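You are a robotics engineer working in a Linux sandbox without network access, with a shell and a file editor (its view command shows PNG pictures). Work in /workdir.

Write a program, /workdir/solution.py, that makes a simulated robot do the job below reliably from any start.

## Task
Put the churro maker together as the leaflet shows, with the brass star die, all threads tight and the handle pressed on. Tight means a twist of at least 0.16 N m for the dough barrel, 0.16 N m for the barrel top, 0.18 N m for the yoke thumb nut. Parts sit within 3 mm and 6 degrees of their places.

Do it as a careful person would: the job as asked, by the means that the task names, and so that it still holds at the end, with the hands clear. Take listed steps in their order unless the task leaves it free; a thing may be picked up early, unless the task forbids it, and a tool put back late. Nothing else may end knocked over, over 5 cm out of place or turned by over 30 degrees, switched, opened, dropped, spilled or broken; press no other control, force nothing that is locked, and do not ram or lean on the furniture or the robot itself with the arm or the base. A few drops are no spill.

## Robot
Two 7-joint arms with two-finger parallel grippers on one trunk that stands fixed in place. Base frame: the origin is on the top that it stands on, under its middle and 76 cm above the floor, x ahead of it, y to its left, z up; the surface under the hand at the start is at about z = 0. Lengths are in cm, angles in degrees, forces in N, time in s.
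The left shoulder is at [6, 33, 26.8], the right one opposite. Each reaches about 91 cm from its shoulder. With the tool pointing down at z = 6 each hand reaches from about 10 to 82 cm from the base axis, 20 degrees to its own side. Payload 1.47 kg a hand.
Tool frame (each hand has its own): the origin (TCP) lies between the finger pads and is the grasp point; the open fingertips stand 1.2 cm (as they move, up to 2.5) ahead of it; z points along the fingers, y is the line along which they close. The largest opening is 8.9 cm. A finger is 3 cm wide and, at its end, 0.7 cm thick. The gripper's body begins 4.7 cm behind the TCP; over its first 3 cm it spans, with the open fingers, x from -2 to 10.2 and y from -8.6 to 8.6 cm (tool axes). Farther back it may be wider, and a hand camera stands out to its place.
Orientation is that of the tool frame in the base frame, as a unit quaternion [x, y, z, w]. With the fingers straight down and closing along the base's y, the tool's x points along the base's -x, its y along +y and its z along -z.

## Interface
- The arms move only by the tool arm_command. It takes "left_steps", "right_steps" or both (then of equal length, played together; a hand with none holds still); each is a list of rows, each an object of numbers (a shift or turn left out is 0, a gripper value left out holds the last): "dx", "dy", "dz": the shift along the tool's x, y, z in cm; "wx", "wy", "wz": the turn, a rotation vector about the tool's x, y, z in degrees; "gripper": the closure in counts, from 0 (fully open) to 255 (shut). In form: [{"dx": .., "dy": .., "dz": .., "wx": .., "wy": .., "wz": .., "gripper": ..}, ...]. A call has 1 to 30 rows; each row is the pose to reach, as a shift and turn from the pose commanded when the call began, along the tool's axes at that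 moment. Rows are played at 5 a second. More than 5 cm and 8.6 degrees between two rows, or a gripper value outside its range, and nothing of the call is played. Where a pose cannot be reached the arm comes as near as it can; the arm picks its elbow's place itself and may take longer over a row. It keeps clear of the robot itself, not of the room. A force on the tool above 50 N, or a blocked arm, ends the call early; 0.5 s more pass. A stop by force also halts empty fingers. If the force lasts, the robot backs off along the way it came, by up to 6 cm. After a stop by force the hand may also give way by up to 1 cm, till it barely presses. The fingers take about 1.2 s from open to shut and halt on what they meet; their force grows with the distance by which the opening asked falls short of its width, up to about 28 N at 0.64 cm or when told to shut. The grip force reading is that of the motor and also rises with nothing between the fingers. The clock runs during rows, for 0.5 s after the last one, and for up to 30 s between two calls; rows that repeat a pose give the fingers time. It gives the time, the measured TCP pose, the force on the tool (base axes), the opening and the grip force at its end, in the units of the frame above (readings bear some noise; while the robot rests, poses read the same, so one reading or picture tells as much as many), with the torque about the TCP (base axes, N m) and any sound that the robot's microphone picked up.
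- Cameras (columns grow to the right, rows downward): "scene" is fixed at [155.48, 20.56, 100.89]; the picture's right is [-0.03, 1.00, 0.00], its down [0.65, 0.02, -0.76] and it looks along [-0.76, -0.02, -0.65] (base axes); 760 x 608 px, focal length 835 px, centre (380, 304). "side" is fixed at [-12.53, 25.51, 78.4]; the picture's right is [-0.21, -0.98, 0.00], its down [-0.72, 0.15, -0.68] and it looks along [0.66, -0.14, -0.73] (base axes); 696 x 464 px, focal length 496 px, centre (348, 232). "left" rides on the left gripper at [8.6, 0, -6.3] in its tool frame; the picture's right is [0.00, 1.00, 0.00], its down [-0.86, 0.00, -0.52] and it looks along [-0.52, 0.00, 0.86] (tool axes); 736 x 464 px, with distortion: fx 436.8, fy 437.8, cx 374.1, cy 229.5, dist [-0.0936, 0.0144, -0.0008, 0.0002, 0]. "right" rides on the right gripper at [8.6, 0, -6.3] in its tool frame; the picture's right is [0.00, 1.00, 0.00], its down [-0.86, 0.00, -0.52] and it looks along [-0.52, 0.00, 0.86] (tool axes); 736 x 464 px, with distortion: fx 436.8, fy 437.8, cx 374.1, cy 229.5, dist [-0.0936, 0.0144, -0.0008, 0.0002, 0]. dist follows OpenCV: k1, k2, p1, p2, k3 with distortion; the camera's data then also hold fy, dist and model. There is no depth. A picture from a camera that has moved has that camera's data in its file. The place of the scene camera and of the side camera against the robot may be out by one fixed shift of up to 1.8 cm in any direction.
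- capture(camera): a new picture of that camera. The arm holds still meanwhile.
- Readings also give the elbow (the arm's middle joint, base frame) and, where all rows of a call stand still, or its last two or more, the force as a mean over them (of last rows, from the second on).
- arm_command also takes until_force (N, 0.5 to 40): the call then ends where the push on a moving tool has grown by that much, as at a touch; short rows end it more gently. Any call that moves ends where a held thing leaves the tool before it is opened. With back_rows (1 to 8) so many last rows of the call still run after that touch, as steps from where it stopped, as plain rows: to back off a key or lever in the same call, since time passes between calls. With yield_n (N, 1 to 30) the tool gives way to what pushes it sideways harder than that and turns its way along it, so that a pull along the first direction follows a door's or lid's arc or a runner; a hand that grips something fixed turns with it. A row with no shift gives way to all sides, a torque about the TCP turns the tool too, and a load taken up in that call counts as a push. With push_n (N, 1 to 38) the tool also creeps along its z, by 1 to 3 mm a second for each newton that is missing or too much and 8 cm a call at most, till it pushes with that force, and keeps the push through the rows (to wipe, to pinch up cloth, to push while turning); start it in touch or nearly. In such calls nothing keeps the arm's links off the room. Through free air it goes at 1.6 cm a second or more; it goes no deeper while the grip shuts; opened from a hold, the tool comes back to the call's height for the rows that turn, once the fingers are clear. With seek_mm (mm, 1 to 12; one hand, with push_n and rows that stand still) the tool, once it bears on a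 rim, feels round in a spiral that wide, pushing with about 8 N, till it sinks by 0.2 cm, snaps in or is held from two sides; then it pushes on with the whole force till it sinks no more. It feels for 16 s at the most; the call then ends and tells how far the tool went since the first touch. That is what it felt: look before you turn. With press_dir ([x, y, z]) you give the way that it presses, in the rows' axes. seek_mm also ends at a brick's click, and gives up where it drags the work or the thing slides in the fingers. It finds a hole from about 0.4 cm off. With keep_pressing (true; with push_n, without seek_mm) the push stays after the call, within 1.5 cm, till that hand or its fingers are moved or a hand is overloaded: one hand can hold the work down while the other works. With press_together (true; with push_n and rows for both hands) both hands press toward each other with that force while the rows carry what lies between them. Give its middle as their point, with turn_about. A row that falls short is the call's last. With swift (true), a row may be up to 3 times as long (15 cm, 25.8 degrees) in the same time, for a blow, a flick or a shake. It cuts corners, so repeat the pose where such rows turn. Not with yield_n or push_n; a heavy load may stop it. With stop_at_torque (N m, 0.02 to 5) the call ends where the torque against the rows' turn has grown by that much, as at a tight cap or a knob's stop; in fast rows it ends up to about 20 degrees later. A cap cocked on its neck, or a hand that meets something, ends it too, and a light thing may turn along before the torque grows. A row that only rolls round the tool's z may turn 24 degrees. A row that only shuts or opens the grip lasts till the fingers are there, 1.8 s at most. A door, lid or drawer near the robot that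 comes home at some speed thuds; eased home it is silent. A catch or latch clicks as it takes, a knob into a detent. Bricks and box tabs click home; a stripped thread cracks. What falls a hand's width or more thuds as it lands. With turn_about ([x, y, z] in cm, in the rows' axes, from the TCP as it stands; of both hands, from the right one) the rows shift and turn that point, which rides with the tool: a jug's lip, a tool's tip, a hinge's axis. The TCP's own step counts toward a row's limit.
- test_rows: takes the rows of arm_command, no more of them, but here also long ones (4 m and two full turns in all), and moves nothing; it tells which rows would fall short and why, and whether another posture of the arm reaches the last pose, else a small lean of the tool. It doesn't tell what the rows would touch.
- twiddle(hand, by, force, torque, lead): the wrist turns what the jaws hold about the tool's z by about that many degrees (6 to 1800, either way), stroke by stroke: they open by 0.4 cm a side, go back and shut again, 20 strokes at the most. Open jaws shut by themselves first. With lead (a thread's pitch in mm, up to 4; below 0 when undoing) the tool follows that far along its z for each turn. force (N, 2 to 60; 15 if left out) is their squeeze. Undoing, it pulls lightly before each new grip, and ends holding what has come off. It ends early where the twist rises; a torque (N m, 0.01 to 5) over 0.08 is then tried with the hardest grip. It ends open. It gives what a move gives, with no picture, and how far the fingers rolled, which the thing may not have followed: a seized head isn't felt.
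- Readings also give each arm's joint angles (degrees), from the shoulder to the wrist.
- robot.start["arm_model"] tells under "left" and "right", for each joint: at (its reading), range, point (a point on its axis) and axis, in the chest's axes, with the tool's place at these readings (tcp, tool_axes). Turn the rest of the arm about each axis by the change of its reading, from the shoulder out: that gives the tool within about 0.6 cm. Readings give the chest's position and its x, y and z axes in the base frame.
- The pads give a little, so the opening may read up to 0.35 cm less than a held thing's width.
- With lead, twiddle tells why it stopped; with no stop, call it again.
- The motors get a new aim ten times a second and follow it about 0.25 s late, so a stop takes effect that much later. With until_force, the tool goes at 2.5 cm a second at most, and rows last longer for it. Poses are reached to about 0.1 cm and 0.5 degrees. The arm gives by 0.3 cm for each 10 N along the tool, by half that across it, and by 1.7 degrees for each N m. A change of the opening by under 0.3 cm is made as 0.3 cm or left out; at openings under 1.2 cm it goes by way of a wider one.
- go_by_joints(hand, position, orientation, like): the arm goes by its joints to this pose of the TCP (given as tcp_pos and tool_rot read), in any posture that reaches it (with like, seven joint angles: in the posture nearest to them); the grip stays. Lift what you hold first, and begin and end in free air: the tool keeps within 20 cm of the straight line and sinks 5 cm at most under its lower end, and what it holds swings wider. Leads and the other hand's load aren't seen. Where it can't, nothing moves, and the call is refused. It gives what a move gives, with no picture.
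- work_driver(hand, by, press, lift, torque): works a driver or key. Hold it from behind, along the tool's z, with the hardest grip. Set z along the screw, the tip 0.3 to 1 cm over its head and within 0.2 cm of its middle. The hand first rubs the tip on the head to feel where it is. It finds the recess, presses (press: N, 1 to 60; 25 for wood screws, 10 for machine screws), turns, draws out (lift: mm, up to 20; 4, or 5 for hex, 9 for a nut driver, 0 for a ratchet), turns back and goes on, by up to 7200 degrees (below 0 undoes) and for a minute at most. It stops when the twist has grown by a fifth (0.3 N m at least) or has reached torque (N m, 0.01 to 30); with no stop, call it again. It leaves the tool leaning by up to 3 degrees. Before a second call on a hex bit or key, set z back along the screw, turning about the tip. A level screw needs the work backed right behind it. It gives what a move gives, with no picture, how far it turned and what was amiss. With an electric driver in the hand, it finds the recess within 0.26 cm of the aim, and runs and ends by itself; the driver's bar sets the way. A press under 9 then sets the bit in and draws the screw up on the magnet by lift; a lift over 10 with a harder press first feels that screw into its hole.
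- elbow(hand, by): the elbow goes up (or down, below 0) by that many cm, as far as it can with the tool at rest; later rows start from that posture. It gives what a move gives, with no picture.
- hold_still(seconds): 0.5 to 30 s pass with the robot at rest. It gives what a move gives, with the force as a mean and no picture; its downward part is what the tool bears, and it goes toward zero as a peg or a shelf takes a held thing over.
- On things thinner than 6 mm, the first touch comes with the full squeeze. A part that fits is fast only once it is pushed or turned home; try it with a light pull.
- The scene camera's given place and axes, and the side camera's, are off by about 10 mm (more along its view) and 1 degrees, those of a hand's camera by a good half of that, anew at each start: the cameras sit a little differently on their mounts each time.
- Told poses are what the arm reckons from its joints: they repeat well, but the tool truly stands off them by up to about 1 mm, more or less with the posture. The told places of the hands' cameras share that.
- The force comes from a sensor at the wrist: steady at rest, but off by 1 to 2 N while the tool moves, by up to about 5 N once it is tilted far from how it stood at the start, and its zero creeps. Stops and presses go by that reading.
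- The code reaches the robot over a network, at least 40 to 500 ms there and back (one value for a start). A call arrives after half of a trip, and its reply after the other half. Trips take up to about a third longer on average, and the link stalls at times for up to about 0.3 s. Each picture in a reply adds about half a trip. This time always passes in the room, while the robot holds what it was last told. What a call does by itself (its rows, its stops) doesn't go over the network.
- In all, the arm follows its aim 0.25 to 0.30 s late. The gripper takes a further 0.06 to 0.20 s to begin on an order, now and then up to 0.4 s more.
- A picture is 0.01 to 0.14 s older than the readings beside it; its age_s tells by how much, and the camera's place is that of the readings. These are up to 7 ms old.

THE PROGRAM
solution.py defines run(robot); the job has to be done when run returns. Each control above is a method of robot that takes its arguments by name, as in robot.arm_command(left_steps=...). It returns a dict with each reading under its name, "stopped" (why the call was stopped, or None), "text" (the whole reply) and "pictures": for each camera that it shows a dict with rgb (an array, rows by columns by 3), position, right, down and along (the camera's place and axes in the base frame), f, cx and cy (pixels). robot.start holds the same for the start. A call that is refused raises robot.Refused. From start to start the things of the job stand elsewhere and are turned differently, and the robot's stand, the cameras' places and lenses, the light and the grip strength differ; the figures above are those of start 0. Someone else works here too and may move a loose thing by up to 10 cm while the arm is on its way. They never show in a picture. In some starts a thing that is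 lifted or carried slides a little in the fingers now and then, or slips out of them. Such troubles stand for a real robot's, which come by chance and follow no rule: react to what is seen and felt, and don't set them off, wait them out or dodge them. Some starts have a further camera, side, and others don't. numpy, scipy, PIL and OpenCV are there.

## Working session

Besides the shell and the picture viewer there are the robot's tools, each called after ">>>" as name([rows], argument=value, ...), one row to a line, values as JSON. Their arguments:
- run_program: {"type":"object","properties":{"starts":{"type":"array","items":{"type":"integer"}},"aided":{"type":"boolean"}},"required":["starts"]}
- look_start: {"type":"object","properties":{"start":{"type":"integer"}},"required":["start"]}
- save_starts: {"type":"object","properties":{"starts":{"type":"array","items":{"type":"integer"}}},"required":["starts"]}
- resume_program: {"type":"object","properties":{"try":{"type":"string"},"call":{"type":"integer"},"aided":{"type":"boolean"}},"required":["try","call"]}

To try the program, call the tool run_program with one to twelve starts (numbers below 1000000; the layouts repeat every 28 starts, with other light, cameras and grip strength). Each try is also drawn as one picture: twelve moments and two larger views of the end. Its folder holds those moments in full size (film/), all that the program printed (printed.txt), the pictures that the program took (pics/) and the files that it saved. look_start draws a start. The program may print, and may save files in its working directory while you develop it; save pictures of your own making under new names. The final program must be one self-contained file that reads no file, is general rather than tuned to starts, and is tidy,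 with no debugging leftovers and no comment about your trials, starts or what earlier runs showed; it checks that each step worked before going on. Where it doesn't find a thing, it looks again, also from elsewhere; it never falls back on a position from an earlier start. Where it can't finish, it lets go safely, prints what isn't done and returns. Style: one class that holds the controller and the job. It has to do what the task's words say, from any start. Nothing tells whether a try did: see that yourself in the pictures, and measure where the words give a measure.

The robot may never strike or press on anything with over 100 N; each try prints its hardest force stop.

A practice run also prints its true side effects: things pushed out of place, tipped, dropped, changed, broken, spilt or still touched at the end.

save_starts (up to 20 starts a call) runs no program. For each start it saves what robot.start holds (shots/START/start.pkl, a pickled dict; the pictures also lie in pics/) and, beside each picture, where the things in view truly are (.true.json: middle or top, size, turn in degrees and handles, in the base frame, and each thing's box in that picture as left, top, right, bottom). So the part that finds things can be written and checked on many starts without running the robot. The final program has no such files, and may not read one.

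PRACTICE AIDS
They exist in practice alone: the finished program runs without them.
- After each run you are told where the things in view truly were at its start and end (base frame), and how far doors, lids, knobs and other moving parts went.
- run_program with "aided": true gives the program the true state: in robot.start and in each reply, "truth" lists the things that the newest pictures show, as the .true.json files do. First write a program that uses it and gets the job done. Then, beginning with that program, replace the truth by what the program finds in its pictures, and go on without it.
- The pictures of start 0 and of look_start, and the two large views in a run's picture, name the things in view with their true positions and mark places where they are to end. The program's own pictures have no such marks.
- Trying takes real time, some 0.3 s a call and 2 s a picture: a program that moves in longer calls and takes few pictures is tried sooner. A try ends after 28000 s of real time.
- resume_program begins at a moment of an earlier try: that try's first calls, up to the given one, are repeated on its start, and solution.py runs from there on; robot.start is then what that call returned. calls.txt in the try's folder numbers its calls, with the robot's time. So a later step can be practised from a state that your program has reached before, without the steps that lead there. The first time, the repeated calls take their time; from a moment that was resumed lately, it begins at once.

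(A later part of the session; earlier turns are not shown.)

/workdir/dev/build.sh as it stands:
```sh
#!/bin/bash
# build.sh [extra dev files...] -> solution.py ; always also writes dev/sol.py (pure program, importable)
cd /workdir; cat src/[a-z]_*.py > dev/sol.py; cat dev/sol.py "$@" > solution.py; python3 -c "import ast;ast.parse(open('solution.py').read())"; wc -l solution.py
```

>>> run_program(starts=[448,451,456,460,464,473], aided=true)

```text
start 448: the program ran to its end; ended at 72 s after 40 calls; force stops 0; side effects: none; picture: runs/042_start448/film.png
truly, at the start (base frame, cm): churro maker stand middle [51.5, 8.3, 4.4], turned 35.0 degrees; drip saucer middle [31.7, 0.0, 1.7], turned 39.0 degrees; two-armed yoke middle [15.2, 5.6, 1.8], turned 51.0 degrees; star die middle [22.4, -13.8, 1.6], turned -142.0 degrees; die gasket middle [24.0, -6.3, 1.9], turned 39.0 degrees; dough plunger middle [66.7, 39.5, 8.2], turned 39.0 degrees; yoke thumb nut middle [73.2, 10.0, 2.0], turned 56.0 degrees; yoke thumb nut middle [81.7, 29.0, 2.0], turned -153.0 degrees; dough barrel middle [65.5, 28.2, 3.6], turned 91.0 degrees; barrel top middle [75.1, 46.6, 1.1], turned -29.0 degrees; cross handle middle [73.2, 33.1, 2.0], turned -42.0 degrees; plain die middle [38.1, -7.7, 2.6], turned 39.0 degrees; churro die board middle [27.2, -2.4, 1.2], turned 39.0 degrees; churro maker leaflet middle [35.4, 43.4, 13.3], turned 42.0 degrees
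truly, at the end (base frame, cm): churro maker stand middle [51.5, 8.3, 4.4], turned 35.0 degrees; drip saucer middle [31.7, 0.0, 1.7], turned 39.0 degrees; two-armed yoke middle [15.2, 5.6, 1.8], turned 51.0 degrees; star die middle [22.4, -13.8, 1.6], turned -142.0 degrees; die gasket middle [24.0, -6.3, 1.9], turned 39.0 degrees; dough plunger middle [66.7, 39.5, 8.2], turned 39.0 degrees; yoke thumb nut middle [73.2, 10.0, 2.0], turned 56.0 degrees; yoke thumb nut middle [81.7, 29.0, 2.0], turned -153.0 degrees; dough barrel middle [65.5, 28.2, 3.6], turned 91.0 degrees; barrel top middle [75.1, 46.6, 1.1], turned -29.0 degrees; cross handle middle [73.2, 33.1, 2.0], turned -42.0 degrees; churro maker leaflet middle [35.4, 43.4, 13.3], turned 42.0 degrees
6 0.13 [45.8 30.7 13.4] -136 60 | 9 0.46 [36.6 41.8 13.5] 42 60 | 16 0.49 [36.6 41.8 13.5] 42 60 | Giving up: test over. Not fitted: drip saucer.

start 451: the program ran to its end; ended at 64 s after 40 calls; force stops 0; side effects: none; picture: runs/042_start451/film.png
truly, at the start (base frame, cm): churro maker stand middle [51.5, 16.0, 4.4], turned 36.0 degrees; drip saucer middle [34.0, 1.1, 1.7], turned 36.0 degrees; two-armed yoke middle [16.0, 7.0, 1.8], turned -138.0 degrees; star die middle [22.2, -15.1, 1.6], turned 131.0 degrees; die gasket middle [25.9, -4.7, 1.9], turned 36.0 degrees; dough plunger middle [74.6, 45.7, 7.3], turned 44.0 degrees; yoke thumb nut middle [52.8, 37.5, 1.1], turned -143.0 degrees; yoke thumb nut middle [71.6, 22.7, 2.0], turned -49.0 degrees; dough barrel middle [62.1, 34.9, 6.4], turned 36.0 degrees; barrel top middle [79.3, 29.4, 2.0], turned 162.0 degrees; cross handle middle [86.4, 22.8, 2.0], turned 33.0 degrees; plain die middle [39.9, -7.0, 2.6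], turned 36.0 degrees; churro maker leaflet middle [37.4, 45.8, 13.3], turned 33.0 degrees; churro die board middle [29.4, -1.0, 1.2], turned 36.0 degrees
truly, at the end (base frame, cm): churro maker stand middle [51.5, 16.0, 4.4], turned 36.0 degrees; drip saucer middle [34.0, 1.1, 1.7], turned 36.0 degrees; two-armed yoke middle [16.0, 7.0, 1.8], turned -138.0 degrees; star die middle [22.2, -15.1, 1.6], turned 131.0 degrees; die gasket middle [25.9, -4.7, 1.9], turned 36.0 degrees; dough plunger middle [74.6, 45.7, 7.3], turned 44.0 degrees; yoke thumb nut middle [52.8, 37.5, 1.1], turned -143.0 degrees; yoke thumb nut middle [71.6, 22.7, 2.0], turned -49.0 degrees; dough barrel middle [62.1, 34.9, 6.4], turned 36.0 degrees; barrel top middle [79.3, 29.4, 2.0], turned 162.0 degrees; cross handle middle [86.4, 22.8, 2.0], turned 33.0 degrees; churro maker leaflet middle [37.4, 45.8, 13.3], turned 33.0 degrees
6 0.13 [46.5 32.3 13.4] -145 60 | 9 0.11 [46.4 32.3 13.4] -145 60 | 16 0.43 [38.3 43.9 13.4] 32 60 | Giving up: test over. Not fitted: drip saucer.

start 456: the program ran to its end; ended at 78 s after 40 calls; force stops 0; side effects: none; picture: runs/042_start456/film.png
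truly, at the start (base frame, cm): churro maker stand middle [46.0, 38.1, 4.4], turned 45.0 degrees; drip saucer middle [31.9, 22.5, 1.7], turned 59.0 degrees; two-armed yoke middle [20.3, 5.1, 0.9], turned -28.0 degrees; star die middle [37.2, 11.4, 2.5], turned 105.0 degrees; die gasket middle [26.9, 13.9, 1.9], turned 59.0 degrees; dough plunger middle [63.9, 69.0, 8.2], turned 126.0 degrees; yoke thumb nut middle [49.6, 55.5, 2.0], turned 140.0 degrees; yoke thumb nut middle [70.6, 65.8, 2.0], turned -169.0 degrees; dough barrel middle [44.1, 64.7, 6.4], turned 59.0 degrees; barrel top middle [57.2, 60.2, 2.0], turned 34.0 degrees; cross handle middle [59.1, 76.9, 1.6], turned -147.0 degrees; plain die middle [40.6, 17.4, 2.6], turned 59.0 degrees; churro maker leaflet middle [16.3, 65.3, 13.3], turned 58.0 degrees; churro die board middle [28.5, 18.7, 1.2], turned 59.0 degrees; churro barrel board middle [55.0, 63.5, 0.7], turned 59.0 degrees
truly, at the end (base frame, cm): churro maker stand middle [46.0, 38.1, 4.4], turned 45.0 degrees; drip saucer middle [31.9, 22.5, 1.7], turned 59.0 degrees; two-armed yoke middle [20.3, 5.1, 0.9], turned -28.0 degrees; star die middle [37.2, 11.4, 2.5], turned 105.0 degrees; die gasket middle [26.9, 13.9, 1.9], turned 59.0 degrees; dough plunger middle [63.9, 69.0, 8.2], turned 126.0 degrees; yoke thumb nut middle [49.6, 55.5, 2.0], turned 140.0 degrees; yoke thumb nut middle [70.6, 65.8, 2.0], turned -169.0 degrees; dough barrel middle [44.1, 64.7, 6.4], turned 59.0 degrees; barrel top middle [57.2, 60.2, 2.0], turned 34.0 degrees; cross handle middle [59.1, 76.9, 1.6], turned -147.0 degrees; plain die middle [40.6, 17.4, 2.6], turned 59.0 degrees; churro die board middle [28.5, 18.7, 1.2], turned 59.0 degrees
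6 0.42 [18.2 64.2 13.5] 58 60 | 9 0.44 [18.2 64.2 13.5] 58 60 | 16 0.49 [18.2 64.2 13.5] 58 60 | Giving up: test over. Not fitted: drip saucer.

start 460: the program ran to its end; ended at 74 s after 43 calls; force stops 0; side effects: none; picture: runs/042_start460/film.png
truly, at the start (base frame, cm): churro maker stand middle [46.1, -11.9, 4.4], turned 66.0 degrees; drip saucer middle [44.5, -30.8, 1.7], turned 77.0 degrees; two-armed yoke middle [35.1, -33.8, 1.8], turned 77.0 degrees; star die middle [37.0, -48.4, 1.6], turned -24.0 degrees; die gasket middle [42.3, -40.6, 1.9], turned 77.0 degrees; dough plunger middle [59.5, 27.8, 7.3], turned -128.0 degrees; yoke thumb nut middle [39.1, 20.5, 2.0], turned 129.0 degrees; yoke thumb nut middle [66.5, 9.8, 2.0], turned 162.0 degrees; dough barrel middle [43.2, 13.1, 6.4], turned 77.0 degrees; barrel top middle [57.2, 17.2, 2.0], turned 167.0 degrees; cross handle middle [51.1, 31.7, 1.6], turned -111.0 degrees; churro maker leaflet middle [20.1, 5.5, 13.3], turned 78.0 degrees; churro barrel board middle [54.0, 15.2, 0.7], turned 77.0 degrees; churro die board middle [42.4, -35.5, 1.2], turned 77.0 degrees; plain die middle [54.3, -33.0, 2.6], turned 77.0 degrees
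truly, at the end (base frame, cm): churro maker stand middle [46.1, -11.9, 4.4], turned 66.0 degrees; drip saucer middle [44.5, -30.8, 1.7], turned 77.0 degrees; two-armed yoke middle [35.1, -33.8, 1.8], turned 77.0 degrees; star die middle [37.0, -48.4, 1.6], turned -24.0 degrees; die gasket middle [42.3, -40.6, 1.9], turned 77.0 degrees; dough plunger middle [59.5, 27.8, 7.3], turned -128.0 degrees; yoke thumb nut middle [39.1, 20.5, 2.0], turned 129.0 degrees; yoke thumb nut middle [66.5, 9.8, 2.0], turned 162.0 degrees; dough barrel middle [43.2, 13.1, 6.4], turned 77.0 degrees; barrel top middle [57.2, 17.2, 2.0], turned 167.0 degrees; cross handle middle [51.1, 31.7, 1.6], turned -111.0 degrees; capper bell middle [4.4, -81.1, 26.5], slid to -0.0 (shut 0.0, open 2.0); capper lever middle [3.7, -84.1, 50.7], turned to -80.0 degrees (shut -80.0, open 20.0); crown capper middle [4.0, -82.6, 18.5], turned 167.0 degrees; churro maker leaflet middle [20.1, 5.5, 13.3], turned 78.0 degrees
truly, parts that move: capper bell slides from 0 (shut) to 20 (open) mm: -0 at the start, -0 to -0 on the way, -0 at the end; capper lever turns from -80 (shut) to 20 (open) degrees: -80 at the start, -80 to -80 on the way, -80 at the end
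6 0.16 [38.1  9.2 13.4] -103 60 | 9 0.17 [38.   9.2 13.4] -102 60 | 16 0.47 [22.1  5.  13.5] 78 60 | Giving up: test over. Not fitted: drip saucer.

start 464: the program ran to its end; ended at 74 s after 40 calls; force stops 0; side effects: none; picture: runs/042_start464/film.png
truly, at the start (base frame, cm): churro maker stand middle [54.9, 0.3, 4.4], turned 58.0 degrees; drip saucer middle [36.9, -12.1, 1.7], turned 48.0 degrees; two-armed yoke middle [24.3, -25.7, 0.9], turned -43.0 degrees; star die middle [35.5, -23.5, 2.5], turned 38.0 degrees; die gasket middle [30.1, -19.5, 1.9], turned 48.0 degrees; dough plunger middle [86.5, 32.7, 1.1], turned -10.0 degrees; yoke thumb nut middle [81.6, 12.1, 1.1], turned -129.0 degrees; yoke thumb nut middle [71.4, 41.7, 1.1], turned -1.0 degrees; dough barrel middle [57.1, 28.9, 3.6], turned 31.0 degrees; barrel top middle [74.0, 12.6, 2.0], turned 40.0 degrees; cross handle middle [67.9, 18.6, 2.0], turned -109.0 degrees; churro maker leaflet middle [31.4, 33.4, 13.3], turned 45.0 degrees; plain die middle [44.3, -18.8, 2.6], turned 48.0 degrees; churro barrel board middle [67.8, 23.3, 0.7], turned 48.0 degrees; churro die board middle [32.8, -15.1, 1.2], turned 48.0 degrees
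truly, at the end (base frame, cm): churro maker stand middle [54.9, 0.3, 4.4], turned 58.0 degrees; drip saucer middle [36.9, -12.1, 1.7], turned 48.0 degrees; two-armed yoke middle [24.3, -25.7, 0.9], turned -43.0 degrees; star die middle [35.5, -23.5, 2.5], turned 38.0 degrees; die gasket middle [30.1, -19.5, 1.9], turned 48.0 degrees; dough plunger middle [86.5, 32.7, 1.1], turned -10.0 degrees; yoke thumb nut middle [81.6, 12.1, 1.1], turned -129.0 degrees; yoke thumb nut middle [71.4, 41.7, 1.1], turned -1.0 degrees; dough barrel middle [57.1, 28.9, 3.6], turned 31.0 degrees; barrel top middle [74.0, 12.6, 2.0], turned 40.0 degrees; cross handle middle [67.9, 18.6, 2.0], turned -109.0 degrees; churro maker leaflet middle [31.4, 33.4, 13.3], turned 45.0 degrees
6 0.16 [44.3 22.7 13.4] -134 60 | 9 0.17 [44.3 22.7 13.4] -134 60 | 16 0.44 [33.1 32.2 13.5] 45 60 | Giving up: test over. Not fitted: drip saucer.

start 473: the program ran to its end; ended at 73 s after 41 calls; force stops 0; side effects: none; picture: runs/042_start473/film.png
truly, at the start (base frame, cm): churro maker stand middle [52.0, 0.2, 4.4], turned 77.0 degrees; drip saucer middle [50.9, -19.0, 1.7], turned 77.0 degrees; two-armed yoke middle [33.4, -23.5, 1.8], turned 127.0 degrees; star die middle [61.0, -28.5, 2.5], turned 175.0 degrees; die gasket middle [48.6, -28.7, 1.9], turned 77.0 degrees; dough plunger middle [74.1, 37.9, 7.3], turned -22.0 degrees; yoke thumb nut middle [73.3, 18.2, 2.0], turned -155.0 degrees; yoke thumb nut middle [50.8, 38.6, 2.0], turned -131.0 degrees; dough barrel middle [57.5, 29.6, 3.6], turned -3.0 degrees; barrel top middle [60.5, 41.1, 1.1], turned 160.0 degrees; cross handle middle [70.0, 29.1, 2.0], turned -21.0 degrees; plain die middle [60.6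, -21.2, 2.6], turned 77.0 degrees; churro die board middle [48.8, -23.6, 1.2], turned 77.0 degrees
truly, at the end (base frame, cm): churro maker stand middle [52.0, 0.2, 4.4], turned 77.0 degrees; drip saucer middle [50.9, -19.0, 1.7], turned 77.0 degrees; two-armed yoke middle [33.4, -23.5, 1.8], turned 127.0 degrees; star die middle [61.0, -28.5, 2.5], turned 175.0 degrees; die gasket middle [48.6, -28.7, 1.9], turned 77.0 degrees; dough plunger middle [74.1, 37.9, 7.3], turned -22.0 degrees; yoke thumb nut middle [73.3, 18.2, 2.0], turned -155.0 degrees; yoke thumb nut middle [50.8, 38.6, 2.0], turned -131.0 degrees; dough barrel middle [57.5, 29.6, 3.6], turned -3.0 degrees; barrel top middle [60.5, 41.1, 1.1], turned 160.0 degrees; cross handle middle [70.0, 29.1, 2.0], turned -21.0 degrees; capper bell middle [10.6, -69.2, 26.5], slid to -0.0 (shut 0.0, open 2.0); capper lever middle [9.9, -72.2, 50.7], turned to -80.0 degrees (shut -80.0, open 20.0); crown capper middle [10.3, -70.7, 18.5], turned 167.0 degrees; churro maker leaflet middle [22.1, 17.1, 13.3], turned 81.0 degrees; unsealed sauce bottle middle [-5.3, -49.2, 10.7], turned 167.0 degrees
truly, parts that move: capper bell slides from 0 (shut) to 20 (open) mm: -0 at the start, -0 to -0 on the way, -0 at the end; capper lever turns from -80 (shut) to 20 (open) degrees: -80 at the start, -80 to -80 on the way, -80 at the end
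6 0.23 [23.1 10.8 13.4] 81 60 | 9 0.46 [24.  16.6 13.5] 81 60 | 16 0.46 [24.  16.6 13.5] 81 60 | Giving up: test over. Not fitted: drip saucer.
```

```bash
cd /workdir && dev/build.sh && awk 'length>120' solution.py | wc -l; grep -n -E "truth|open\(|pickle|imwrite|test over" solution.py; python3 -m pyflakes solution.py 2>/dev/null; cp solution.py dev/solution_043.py
```

```text
1859 solution.py
0
```

>>> run_program(starts=[504,505,506,507,508,509,510,511,512,513,514,515])

```text
start 504: the program ran to its end; ended at 1380 s after 668 calls; force stops 0; side effects: cp handle on the floor; picture: runs/043_start504/film.png
truly, at the start (base frame, cm): churro maker stand middle [51.5, 8.3, 4.4], turned 35.0 degrees; drip saucer middle [31.7, 0.0, 1.7], turned 39.0 degrees; two-armed yoke middle [15.3, 5.6, 1.8], turned 51.0 degrees; star die middle [22.4, -13.8, 1.6], turned -142.0 degrees; die gasket middle [24.0, -6.3, 1.9], turned 39.0 degrees; dough plunger middle [66.7, 39.5, 8.2], turned 39.0 degrees; yoke thumb nut middle [73.2, 10.0, 2.0], turned 56.0 degrees; yoke thumb nut middle [81.7, 29.0, 2.0], turned -153.0 degrees; dough barrel middle [65.5, 28.2, 3.6], turned 91.0 degrees; barrel top middle [75.1, 46.6, 1.1], turned -29.0 degrees; cross handle middle [73.2, 33.1, 2.0], turned -42.0 degrees; plain die middle [38.1, -7.7, 2.6], turned 39.0 degrees; churro maker leaflet middle [35.4, 43.4, 13.3], turned 42.0 degrees; churro die board middle [27.2, -2.4, 1.2], turned 39.0 degrees
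truly, at the end (base frame, cm): churro maker stand middle [51.4, 8.4, 4.4], turned 35.0 degrees; drip saucer middle [51.4, 8.4, 2.6], turned -150.0 degrees; two-armed yoke middle [51.4, 8.3, 7.5], turned 35.0 degrees; star die middle [51.4, 8.3, 7.7], turned -151.0 degrees; die gasket middle [51.4, 8.2, 9.3], turned 74.0 degrees; dough plunger middle [51.4, 8.3, 16.8], turned -46.0 degrees; yoke thumb nut middle [46.3, 4.8, 8.7], turned 18.0 degrees; yoke thumb nut middle [56.5, 11.9, 8.7], turned 169.0 degrees; dough barrel middle [51.4, 8.3, 13.2], turned -95.0 degrees; barrel top middle [51.4, 8.3, 18.8], turned -76.0 degrees; cross handle middle [87.6, -40.6, -74.9], turned -105.0 degrees; churro maker leaflet middle [35.4, 43.4, 13.3], turned 42.0 degrees
The drip saucer is in place.
Trying again: the fingers didn't get the yoke.
The yoke is in place.
The thumb nut is in place.
The thumb nut is in place.
The star die is in place.
The gasket is in place.
The barrel is in place.
The plunger is in place.
Trying again: the barrel top slipped out of the fingers.
The barrel top is in place.
Trying again: the handle slipped out of the fingers.
Giving up: the handle isn't found. Not fitted: handle.

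start 505: the program ran to its end; ended at 1178 s after 633 calls; force stops 0; side effects: none; picture: runs/043_start505/film.png
truly, at the start (base frame, cm): churro maker stand middle [53.3, 36.5, 4.4], turned 32.0 degrees; drip saucer middle [39.3, 23.2, 1.7], turned 55.0 degrees; two-armed yoke middle [22.3, 26.5, 1.8], turned 146.0 degrees; star die middle [46.4, 3.6, 1.6], turned 105.0 degrees; die gasket middle [33.6, 15.0, 1.9], turned 55.0 degrees; dough plunger middle [71.5, 56.5, 8.2], turned -165.0 degrees; yoke thumb nut middle [55.0, 72.7, 2.0], turned 12.0 degrees; yoke thumb nut middle [66.6, 73.6, 2.0], turned -140.0 degrees; dough barrel middle [54.7, 64.3, 6.4], turned 55.0 degrees; barrel top middle [79.9, 72.4, 1.1], turned -95.0 degrees; cross handle middle [64.9, 64.2, 2.0], turned -133.0 degrees; churro maker leaflet middle [27.2, 68.5, 13.3], turned 45.0 degrees; plain die middle [47.5, 17.5, 2.6], turned 55.0 degrees; churro die board middle [35.6, 19.7, 1.2], turned 55.0 degrees
truly, at the end (base frame, cm): churro maker stand middle [53.3, 36.5, 4.4], turned 32.0 degrees; drip saucer middle [53.3, 36.5, 2.6], turned -18.0 degrees; two-armed yoke middle [53.3, 36.5, 7.5], turned -148.0 degrees; star die middle [53.3, 36.5, 7.7], turned 146.0 degrees; die gasket middle [53.3, 36.4, 9.2], turned 44.0 degrees; dough plunger middle [53.3, 36.6, 16.8], turned -178.0 degrees; yoke thumb nut middle [48.1, 33.2, 8.7], turned -61.0 degrees; yoke thumb nut middle [58.5, 39.8, 8.7], turned -175.0 degrees; dough barrel middle [53.3, 36.5, 13.2], turned 53.0 degrees; barrel top middle [53.3, 36.5, 18.9], turned 41.0 degrees; cross handle middle [53.3, 36.6, 24.0], turned -147.0 degrees; churro die board middle [35.6, 19.7, 1.2], turned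 55.0 degrees; plain die middle [47.5, 17.5, 2.6], turned 55.0 degrees
The drip saucer is in place.
The yoke is in place.
The thumb nut is in place.
The thumb nut is in place.
The star die is in place.
Trying again: the gasket has turned in the fingers.
The gasket is in place.
The barrel is in place.
The plunger is in place.
The barrel top is in place.
The handle is in place.

start 506: the program ran to its end; ended at 1499 s after 742 calls; force stops 0; side effects: none; picture: runs/043_start506/film.png
truly, at the start (base frame, cm): churro maker stand middle [46.8, 19.9, 4.4], turned 32.0 degrees; drip saucer middle [34.4, 3.9, 1.7], turned 39.0 degrees; two-armed yoke middle [18.7, 3.3, 1.8], turned -140.0 degrees; star die middle [30.1, -10.4, 2.5], turned -160.0 degrees; die gasket middle [26.7, -2.4, 1.9], turned 39.0 degrees; dough plunger middle [71.5, 41.5, 8.2], turned 106.0 degrees; yoke thumb nut middle [66.1, 26.7, 2.0], turned 114.0 degrees; yoke thumb nut middle [84.1, 27.1, 2.0], turned 91.0 degrees; dough barrel middle [60.2, 39.4, 6.4], turned 39.0 degrees; barrel top middle [73.0, 31.9, 2.0], turned -174.0 degrees; cross handle middle [83.2, 38.9, 1.1], turned 127.0 degrees; churro maker leaflet middle [33.9, 51.8, 13.3], turned 42.0 degrees; plain die middle [40.7, -3.8, 2.6], turned 39.0 degrees; churro die board middle [29.9, 1.5, 1.2], turned 39.0 degrees; churro barrel board middle [70.0, 34.6, 0.7], turned 39.0 degrees
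truly, at the end (base frame, cm): churro maker stand middle [46.8, 19.9, 4.4], turned 32.0 degrees; drip saucer middle [46.8, 19.9, 2.6], turned 73.0 degrees; two-armed yoke middle [46.8, 19.9, 7.5], turned 32.0 degrees; star die middle [46.9, 19.9, 7.7], turned 89.0 degrees; die gasket middle [46.9, 19.9, 9.2], turned 77.0 degrees; dough plunger middle [46.8, 20.0, 16.8], turned 60.0 degrees; yoke thumb nut middle [41.5, 16.6, 8.7], turned 137.0 degrees; yoke thumb nut middle [52.1, 23.1, 8.7], turned -86.0 degrees; dough barrel middle [46.8, 19.9, 13.2], turned 36.0 degrees; barrel top middle [46.8, 19.9, 18.8], turned -108.0 degrees; cross handle middle [46.8, 20.0, 24.0], turned 32.0 degrees; churro maker leaflet middle [33.9, 51.8, 13.3], turned 42.0 degrees
Trying again: the drip saucer isn't where it was.
The drip saucer is in place.
The yoke is in place.
Trying again: the thumb nut slipped out of the fingers.
The thumb nut is in place.
Trying again: the thumb nut slipped out of the fingers.
Trying again: the thumb nut slipped out of the fingers.
The thumb nut is in place.
Trying again: the star die slipped out of the fingers.
The star die is in place.
The gasket is in place.
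The barrel is in place.
The plunger is in place.
The barrel top is in place.
The handle is in place.

start 507: the program ran to its end; ended at 1105 s after 623 calls; force stops 0; side effects: none; picture: runs/043_start507/film.png
truly, at the start (base frame, cm): churro maker stand middle [51.5, 16.0, 4.4], turned 36.0 degrees; drip saucer middle [34.0, 1.1, 1.7], turned 36.0 degrees; two-armed yoke middle [16.0, 7.0, 1.8], turned -138.0 degrees; star die middle [22.2, -15.1, 1.6], turned 131.0 degrees; die gasket middle [25.9, -4.7, 1.9], turned 36.0 degrees; dough plunger middle [74.6, 45.7, 7.3], turned 44.0 degrees; yoke thumb nut middle [52.8, 37.5, 1.1], turned -143.0 degrees; yoke thumb nut middle [71.6, 22.7, 2.0], turned -49.0 degrees; dough barrel middle [62.1, 34.9, 6.4], turned 36.0 degrees; barrel top middle [79.3, 29.4, 2.0], turned 162.0 degrees; cross handle middle [86.4, 22.8, 2.0], turned 33.0 degrees; churro maker leaflet middle [37.4, 45.8, 13.3], turned 33.0 degrees; plain die middle [39.9, -7.0, 2.6], turned 36.0 degrees; churro die board middle [29.4, -1.0, 1.2], turned 36.0 degrees; churro barrel board middle [71.6, 29.4, 0.7], turned 36.0 degrees
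truly, at the end (base frame, cm): churro maker stand middle [51.5, 16.0, 4.4], turned 36.0 degrees; drip saucer middle [51.5, 16.0, 2.6], turned 41.0 degrees; two-armed yoke middle [51.5, 16.0, 7.5], turned -144.0 degrees; star die middle [51.5, 15.9, 7.7], turned 103.0 degrees; die gasket middle [51.5, 15.8, 9.2], turned 58.0 degrees; dough plunger middle [51.5, 16.0, 16.8], turned 6.0 degrees; yoke thumb nut middle [46.5, 12.3, 8.7], turned 169.0 degrees; yoke thumb nut middle [56.5, 19.6, 8.7], turned -117.0 degrees; dough barrel middle [51.5, 16.0, 13.2], turned -24.0 degrees; barrel top middle [51.5, 16.0, 18.8], turned 144.0 degrees; cross handle middle [51.5, 16.0, 24.0], turned -144.0 degrees; churro maker leaflet middle [37.4, 45.8, 13.3], turned 33.0 degrees
The drip saucer is in place.
The yoke is in place.
The thumb nut is in place.
The thumb nut is in place.
The star die is in place.
The gasket is in place.
The barrel is in place.
The plunger is in place.
The barrel top is in place.
The handle is in place.

start 508: the program ran to its end; ended at 1626 s after 707 calls; force stops 0; side effects: none; picture: runs/043_start508/film.png
truly, at the start (base frame, cm): churro maker stand middle [43.8, 30.7, 4.4], turned 41.0 degrees; drip saucer middle [32.6, 15.8, 1.7], turned 56.0 degrees; two-armed yoke middle [14.8, 19.2, 1.8], turned 173.0 degrees; star die middle [43.0, 0.0, 1.6], turned 84.0 degrees; die gasket middle [27.1, 7.5, 1.9], turned 56.0 degrees; dough plunger middle [55.7, 68.5, 8.2], turned 172.0 degrees; yoke thumb nut middle [62.4, 41.9, 2.0], turned 50.0 degrees; yoke thumb nut middle [55.5, 61.6, 2.0], turned -86.0 degrees; dough barrel middle [48.5, 55.8, 3.6], turned -44.0 degrees; barrel top middle [59.0, 51.0, 2.0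], turned -10.0 degrees; cross handle middle [65.0, 64.0, 1.7], turned -43.0 degrees; plain die middle [41.0, 10.3, 2.6], turned 56.0 degrees; churro maker leaflet middle [20.9, 61.2, 13.3], turned 56.0 degrees; churro die board middle [29.0, 12.2, 1.2], turned 56.0 degrees; churro barrel board middle [57.9, 55.5, 0.7], turned 56.0 degrees
truly, at the end (base frame, cm): churro maker stand middle [43.8, 30.8, 4.4], turned 40.0 degrees; drip saucer middle [43.8, 30.7, 2.6], turned 102.0 degrees; two-armed yoke middle [43.9, 30.7, 7.5], turned -140.0 degrees; star die middle [43.8, 30.7, 7.7], turned 26.0 degrees; die gasket middle [43.8, 30.7, 9.2], turned 98.0 degrees; dough plunger middle [43.9, 30.7, 16.8], turned 46.0 degrees; yoke thumb nut middle [39.1, 26.7, 8.7], turned -97.0 degrees; yoke thumb nut middle [48.5, 34.8, 8.7], turned -19.0 degrees; dough barrel middle [43.9, 30.7, 13.2], turned -44.0 degrees; barrel top middle [43.9, 30.7, 18.8], turned -82.0 degrees; cross handle middle [43.9, 30.7, 24.0], turned -139.0 degrees; plain die middle [40.9, 10.3, 2.6], turned 56.0 degrees; churro maker leaflet middle [20.9, 61.2, 13.3], turned 56.0 degrees
The drip saucer is in place.
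The yoke is in place.
The thumb nut is in place.
Trying again: the thumb nut isn't where it was.
The thumb nut is in place.
The star die is in place.
Trying again: the gasket slipped out of the fingers.
The gasket is in place.
Trying again: the barrel slipped out of the fingers.
The barrel is in place.
The plunger is in place.
The barrel top is in place.
The handle is in place.

start 509: the program ran to its end; ended at 1284 s after 655 calls; force stops 0; side effects: none; picture: runs/043_start509/film.png
truly, at the start (base frame, cm): churro maker stand middle [50.7, 32.7, 4.4], turned 51.0 degrees; drip saucer middle [39.2, 15.2, 1.7], turned 48.0 degrees; two-armed yoke middle [22.3, 19.6, 1.8], turned -85.0 degrees; star die middle [43.1, -5.3, 1.8], turned -119.0 degrees; die gasket middle [32.4, 7.8, 1.9], turned 48.0 degrees; dough plunger middle [61.0, 58.4, 8.2], turned -173.0 degrees; yoke thumb nut middle [63.9, 69.8, 1.1], turned 108.0 degrees; yoke thumb nut middle [70.9, 60.8, 2.0], turned 147.0 degrees; dough barrel middle [69.0, 48.4, 3.6], turned -103.0 degrees; barrel top middle [85.7, 57.8, 1.1], turned 117.0 degrees; cross handle middle [80.0, 38.7, 2.0], turned -146.0 degrees; churro maker leaflet middle [33.2, 60.6, 13.3], turned 42.0 degrees; plain die middle [46.5, 8.4, 2.6], turned 48.0 degrees; churro die board middle [35.0, 12.2, 1.2], turned 48.0 degrees
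truly, at the end (base frame, cm): churro maker stand middle [50.7, 32.7, 4.4], turned 51.0 degrees; drip saucer middle [50.8, 32.7, 2.6], turned 24.0 degrees; two-armed yoke middle [50.8, 32.6, 7.5], turned 51.0 degrees; star die middle [50.9, 32.6, 7.7], turned 50.0 degrees; die gasket middle [50.9, 32.7, 9.2], turned 86.0 degrees; dough plunger middle [50.8, 32.6, 16.8], turned -32.0 degrees; yoke thumb nut middle [54.6, 37.5, 8.7], turned -71.0 degrees; yoke thumb nut middle [46.8, 27.8, 8.7], turned -26.0 degrees; dough barrel middle [50.8, 32.6, 13.2], turned 71.0 degrees; barrel top middle [50.8, 32.6, 18.8], turned -78.0 degrees; cross handle middle [50.8, 32.6, 24.0], turned -129.0 degrees; churro maker leaflet middle [33.2, 60.6, 13.3], turned 42.0 degrees; churro die board middle [35.0, 12.2, 1.2], turned 48.0 degrees
The drip saucer is in place.
The yoke is in place.
The thumb nut is in place.
The thumb nut is in place.
The star die is in place.
The gasket is in place.
The barrel is in place.
The plunger is in place.
The barrel top is in place.
The handle is in place.

start 510: the program ran to its end; ended at 1246 s after 592 calls; force stops 0; side effects: none; picture: runs/043_start510/film.png
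truly, at the start (base frame, cm): churro maker stand middle [45.3, 36.0, 4.4], turned 48.0 degrees; drip saucer middle [33.7, 21.7, 1.7], turned 60.0 degrees; two-armed yoke middle [18.3, 21.0, 1.8], turned 107.0 degrees; star die middle [44.3, 6.2, 1.6], turned -14.0 degrees; die gasket middle [28.7, 13.0, 1.9], turned 60.0 degrees; dough plunger middle [54.9, 78.9, 7.3], turned -2.0 degrees; yoke thumb nut middle [57.4, 53.2, 2.0], turned 150.0 degrees; yoke thumb nut middle [66.1, 60.4, 2.0], turned -136.0 degrees; dough barrel middle [57.6, 61.9, 3.6], turned -175.0 degrees; barrel top middle [65.6, 52.9, 2.0], turned 167.0 degrees; cross handle middle [65.2, 72.8, 1.7], turned 31.0 degrees; plain die middle [42.4, 16.6, 2.6], turned 60.0 degrees; churro maker leaflet middle [19.2, 65.4, 13.3], turned 67.0 degrees; churro die board middle [30.3, 17.9, 1.2], turned 60.0 degrees; churro barrel board middle [56.7, 62.7, 0.7], turned 60.0 degrees
truly, at the end (base frame, cm): churro maker stand middle [45.3, 36.0, 4.4], turned 48.0 degrees; drip saucer middle [45.3, 36.1, 2.6], turned 108.0 degrees; two-armed yoke middle [45.3, 36.1, 7.5], turned -132.0 degrees; star die middle [45.3, 36.1, 7.7], turned 11.0 degrees; die gasket middle [45.4, 36.1, 9.2], turned 104.0 degrees; dough plunger middle [45.3, 36.1, 16.8], turned -164.0 degrees; yoke thumb nut middle [41.2, 31.4, 8.7], turned -153.0 degrees; yoke thumb nut middle [49.5, 40.6, 8.7], turned -133.0 degrees; dough barrel middle [45.3, 36.1, 13.2], turned -70.0 degrees; barrel top middle [45.3, 36.1, 18.8], turned -93.0 degrees; cross handle middle [45.3, 36.1, 24.0], turned 48.0 degrees; plain die middle [42.4, 16.6, 2.6], turned 60.0 degrees; churro die board middle [30.3, 17.9, 1.2], turned 60.0 degrees
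The drip saucer is in place.
The yoke is in place.
The thumb nut is in place.
The thumb nut is in place.
The star die is in place.
The gasket is in place.
The barrel is in place.
The plunger is in place.
The barrel top is in place.
The handle is in place.

start 511: the program ran to its end; ended at 1311 s after 665 calls; force stops 0; side effects: none; picture: runs/043_start511/film.png
truly, at the start (base frame, cm): churro maker stand middle [47.0, 17.4, 4.4], turned 35.0 degrees; drip saucer middle [33.4, 4.3, 1.7], turned 42.0 degrees; two-armed yoke middle [15.4, 9.1, 1.8], turned -113.0 degrees; star die middle [20.4, -8.4, 1.6], turned -160.0 degrees; die gasket middle [25.9, -2.3, 1.9], turned 42.0 degrees; dough plunger middle [79.8, 48.4, 7.3], turned -81.0 degrees; yoke thumb nut middle [60.6, 30.9, 2.0], turned 5.0 degrees; yoke thumb nut middle [71.4, 28.6, 2.0], turned -127.0 degrees; dough barrel middle [58.5, 39.6, 3.6], turned -81.0 degrees; barrel top middle [86.6, 38.2, 1.1], turned 69.0 degrees; cross handle middle [74.6, 37.0, 2.0], turned 132.0 degrees; churro maker leaflet middle [32.9, 50.8, 13.3], turned 39.0 degrees; plain die middle [40.1, -3.1, 2.6], turned 42.0 degrees; churro die board middle [29.0, 1.8, 1.2], turned 42.0 degrees; churro barrel board middle [67.9, 36.3, 0.7], turned 42.0 degrees
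truly, at the end (base frame, cm): churro maker stand middle [46.9, 17.5, 4.4], turned 35.0 degrees; drip saucer middle [47.0, 17.5, 2.6], turned -164.0 degrees; two-armed yoke middle [47.0, 17.5, 7.5], turned -145.0 degrees; star die middle [46.9, 17.5, 7.7], turned 173.0 degrees; die gasket middle [46.9, 17.6, 9.2], turned 73.0 degrees; dough plunger middle [47.0, 17.5, 16.8], turned -125.0 degrees; yoke thumb nut middle [41.9, 13.9, 8.7], turned 180.0 degrees; yoke thumb nut middle [52.0, 21.1, 8.7], turned -26.0 degrees; dough barrel middle [47.0, 17.5, 13.2], turned -24.0 degrees; barrel top middle [47.0, 17.5, 18.8], turned -174.0 degrees; cross handle middle [47.0, 17.5, 24.0], turned -145.0 degrees; churro maker leaflet middle [32.9, 50.8, 13.3], turned 39.0 degrees
The drip saucer is in place.
The yoke is in place.
The thumb nut is in place.
The thumb nut is in place.
Trying again: the star die slipped out of the fingers.
The star die is in place.
The gasket is in place.
The barrel is in place.
The plunger is in place.
Trying again: the barrel top slipped out of the fingers.
The barrel top is in place.
The handle is in place.

start 512: the program ran to its end; ended at 1172 s after 572 calls; force stops 0; side effects: none; picture: runs/043_start512/film.png
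truly, at the start (base frame, cm): churro maker stand middle [46.0, 38.1, 4.4], turned 45.0 degrees; drip saucer middle [31.9, 22.5, 1.7], turned 59.0 degrees; two-armed yoke middle [20.3, 5.1, 0.9], turned -28.0 degrees; star die middle [37.2, 11.4, 2.5], turned 105.0 degrees; die gasket middle [26.9, 13.9, 1.9], turned 59.0 degrees; dough plunger middle [63.9, 69.0, 8.2], turned 126.0 degrees; yoke thumb nut middle [49.6, 55.5, 2.0], turned 140.0 degrees; yoke thumb nut middle [70.6, 65.8, 2.0], turned -169.0 degrees; dough barrel middle [44.1, 64.7, 6.4], turned 59.0 degrees; barrel top middle [57.2, 60.2, 2.0], turned 34.0 degrees; cross handle middle [59.1, 76.9, 1.6], turned -147.0 degrees; plain die middle [40.6, 17.4, 2.6], turned 59.0 degrees; churro die board middle [28.5, 18.7, 1.2], turned 59.0 degrees; churro barrel board middle [55.0, 63.5, 0.7], turned 59.0 degrees; churro maker leaflet middle [16.3, 65.3, 13.3], turned 58.0 degrees
truly, at the end (base frame, cm): churro maker stand middle [45.9, 38.1, 4.4], turned 45.0 degrees; drip saucer middle [45.9, 38.1, 2.6], turned 149.0 degrees; two-armed yoke middle [46.0, 38.1, 7.5], turned 45.0 degrees; star die middle [46.0, 38.1, 7.7], turned 104.0 degrees; die gasket middle [46.0, 38.1, 9.2], turned 116.0 degrees; dough plunger middle [46.0, 38.2, 16.8], turned -173.0 degrees; yoke thumb nut middle [41.6, 33.7, 8.7], turned 58.0 degrees; yoke thumb nut middle [50.3, 42.5, 8.7], turned -60.0 degrees; dough barrel middle [46.0, 38.1, 13.2], turned 113.0 degrees; barrel top middle [46.0, 38.1, 18.8], turned 88.0 degrees; cross handle middle [46.0, 38.2, 24.0], turned -133.0 degrees; plain die middle [40.6, 17.4, 2.6], turned 60.0 degrees; churro die board middle [28.6, 18.7, 1.2], turned 60.0 degrees
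The drip saucer is in place.
The yoke is in place.
The thumb nut is in place.
The thumb nut is in place.
The star die is in place.
The gasket is in place.
The barrel is in place.
The plunger is in place.
The barrel top is in place.
The handle is in place.

start 513: the program ran to its end; ended at 1304 s after 652 calls; force stops 0; side effects: none; picture: runs/043_start513/film.png
truly, at the start (base frame, cm): churro maker stand middle [46.3, 24.4, 4.4], turned 46.0 degrees; drip saucer middle [22.0, 23.7, 1.7], turned 4.0 degrees; two-armed yoke middle [15.1, 8.0, 1.8], turned -162.0 degrees; star die middle [34.4, -7.9, 2.5], turned 93.0 degrees; die gasket middle [24.6, 2.2, 1.9], turned 46.0 degrees; dough plunger middle [73.0, 64.3, 0.9], turned -43.0 degrees; yoke thumb nut middle [66.6, 28.8, 2.0], turned -129.0 degrees; yoke thumb nut middle [78.7, 42.6, 2.0], turned 66.0 degrees; dough barrel middle [53.9, 50.6, 3.6], turned -92.0 degrees; barrel top middle [65.4, 48.2, 2.0], turned 20.0 degrees; cross handle middle [72.7, 35.4, 2.0], turned -42.0 degrees; churro maker leaflet middle [30.3, 53.9, 13.3], turned 46.0 degrees; plain die middle [38.8, 2.4, 2.6], turned 46.0 degrees; churro die board middle [27.4, 6.5, 1.2], turned 46.0 degrees; churro barrel board middle [63.7, 43.7, 0.7], turned 46.0 degrees
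truly, at the end (base frame, cm): churro maker stand middle [46.2, 24.3, 4.4], turned 46.0 degrees; drip saucer middle [46.2, 24.3, 2.6], turned 24.0 degrees; two-armed yoke middle [46.2, 24.4, 7.5], turned -134.0 degrees; star die middle [46.2, 24.3, 7.7], turned 46.0 degrees; die gasket middle [46.3, 24.3, 9.2], turned 85.0 degrees; dough plunger middle [46.2, 24.4, 16.8], turned 64.0 degrees; yoke thumb nut middle [41.9, 19.9, 8.7], turned -29.0 degrees; yoke thumb nut middle [50.5, 28.8, 8.7], turned 62.0 degrees; dough barrel middle [46.2, 24.4, 13.2], turned -75.0 degrees; barrel top middle [46.2, 24.4, 18.8], turned 82.0 degrees; cross handle middle [46.2, 24.4, 24.0], turned 46.0 degrees; churro maker leaflet middle [30.3, 53.9, 13.3], turned 46.0 degrees
Trying again: the drip saucer slipped out of the fingers.
The drip saucer is in place.
The yoke is in place.
The thumb nut is in place.
The thumb nut is in place.
The star die is in place.
The gasket is in place.
The barrel is in place.
The plunger is in place.
The barrel top is in place.
The handle is in place.

start 514: the program ran to its end; ended at 1239 s after 646 calls; force stops 0; side effects: none; picture: runs/043_start514/film.png
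truly, at the start (base frame, cm): churro maker stand middle [46.3, 18.9, 4.4], turned 57.0 degrees; drip saucer middle [35.1, 4.4, 1.7], turned 44.0 degrees; two-armed yoke middle [18.8, 7.9, 1.8], turned -49.0 degrees; star die middle [41.4, -13.2, 1.6], turned -89.0 degrees; die gasket middle [27.9, -2.6, 1.9], turned 44.0 degrees; dough plunger middle [65.9, 43.7, 8.2], turned -92.0 degrees; yoke thumb nut middle [65.6, 33.2, 2.0], turned -40.0 degrees; yoke thumb nut middle [84.3, 30.8, 2.0], turned 123.0 degrees; dough barrel middle [58.0, 41.8, 6.4], turned 44.0 degrees; barrel top middle [72.7, 52.6, 1.1], turned -126.0 degrees; cross handle middle [77.8, 36.5, 2.0], turned 119.0 degrees; churro maker leaflet middle [33.0, 50.9, 13.3], turned 39.0 degrees; plain die middle [42.0, -2.8, 2.6], turned 44.0 degrees; churro die board middle [30.8, 1.6, 1.2], turned 44.0 degrees; churro barrel board middle [68.2, 37.7, 0.7], turned 44.0 degrees
truly, at the end (base frame, cm): churro maker stand middle [46.2, 18.9, 4.4], turned 57.0 degrees; drip saucer middle [46.2, 18.9, 2.6], turned 11.0 degrees; two-armed yoke middle [46.3, 18.9, 7.5], turned -123.0 degrees; star die middle [46.3, 18.8, 7.7], turned 142.0 degrees; die gasket middle [46.3, 18.8, 9.2], turned 81.0 degrees; dough plunger middle [46.3, 18.9, 16.8], turned 161.0 degrees; yoke thumb nut middle [42.8, 13.7, 8.7], turned -170.0 degrees; yoke thumb nut middle [49.6, 24.1, 8.7], turned -173.0 degrees; dough barrel middle [46.3, 18.9, 13.2], turned 35.0 degrees; barrel top middle [46.3, 18.9, 18.8], turned 132.0 degrees; cross handle middle [46.3, 18.9, 24.0], turned 57.0 degrees; churro maker leaflet middle [33.0, 50.9, 13.3], turned 39.0 degrees
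The drip saucer is in place.
The yoke is in place.
The thumb nut is in place.
The thumb nut is in place.
The star die is in place.
The gasket is in place.
The barrel is in place.
The plunger is in place.
The barrel top is in place.
The handle is in place.

start 515: the program ran to its end; ended at 1040 s after 583 calls; force stops 0; side effects: none; picture: runs/043_start515/film.png
truly, at the start (base frame, cm): churro maker stand middle [51.0, 26.1, 4.4], turned 45.0 degrees; drip saucer middle [35.5, 9.5, 1.7], turned 48.0 degrees; two-armed yoke middle [16.3, 9.9, 1.8], turned 52.0 degrees; star die middle [34.1, -6.1, 2.5], turned 88.0 degrees; die gasket middle [28.8, 2.1, 1.9], turned 48.0 degrees; dough plunger middle [72.3, 45.6, 8.2], turned 33.0 degrees; yoke thumb nut middle [69.5, 32.9, 2.0], turned 48.0 degrees; yoke thumb nut middle [79.8, 41.5, 2.0], turned 101.0 degrees; dough barrel middle [55.4, 48.7, 6.4], turned 48.0 degrees; barrel top middle [62.9, 42.0, 2.0], turned 48.0 degrees; cross handle middle [71.2, 53.1, 2.0], turned 140.0 degrees; churro maker leaflet middle [29.4, 55.1, 13.3], turned 41.0 degrees; plain die middle [43.0, 2.9, 2.6], turned 48.0 degrees; churro die board middle [31.4, 6.5, 1.2], turned 48.0 degrees
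truly, at the end (base frame, cm): churro maker stand middle [50.9, 26.1, 4.4], turned 45.0 degrees; drip saucer middle [51.0, 26.1, 2.6], turned 78.0 degrees; two-armed yoke middle [50.9, 26.0, 7.5], turned 44.0 degrees; star die middle [51.0, 26.0, 7.7], turned 130.0 degrees; die gasket middle [51.0, 26.0, 9.2], turned 94.0 degrees; dough plunger middle [50.9, 26.0, 16.8], turned 152.0 degrees; yoke thumb nut middle [46.5, 21.7, 8.7], turned -76.0 degrees; yoke thumb nut middle [55.4, 30.4, 8.7], turned 76.0 degrees; dough barrel middle [50.9, 26.0, 13.2], turned -64.0 degrees; barrel top middle [50.9, 26.0, 18.8], turned -120.0 degrees; cross handle middle [50.9, 26.0, 24.0], turned -136.0 degrees; churro maker leaflet middle [29.4, 55.1, 13.3], turned 41.0 degrees
The drip saucer is in place.
The yoke is in place.
The thumb nut is in place.
The thumb nut is in place.
The star die is in place.
The gasket is in place.
The barrel is in place.
The plunger is in place.
The barrel top is in place.
The handle is in place.
```

```bash
cd /workdir && cmp solution.py dev/solution_043.py && echo same && wc -l solution.py && ls runs | tail -15
```

```text
same
1859 solution.py
042_start460
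042_start464
042_start473
043_start504
043_start505
043_start506
043_start507
043_start508
043_start509
043_start510
043_start511
043_start512
043_start513
043_start514
043_start515
```

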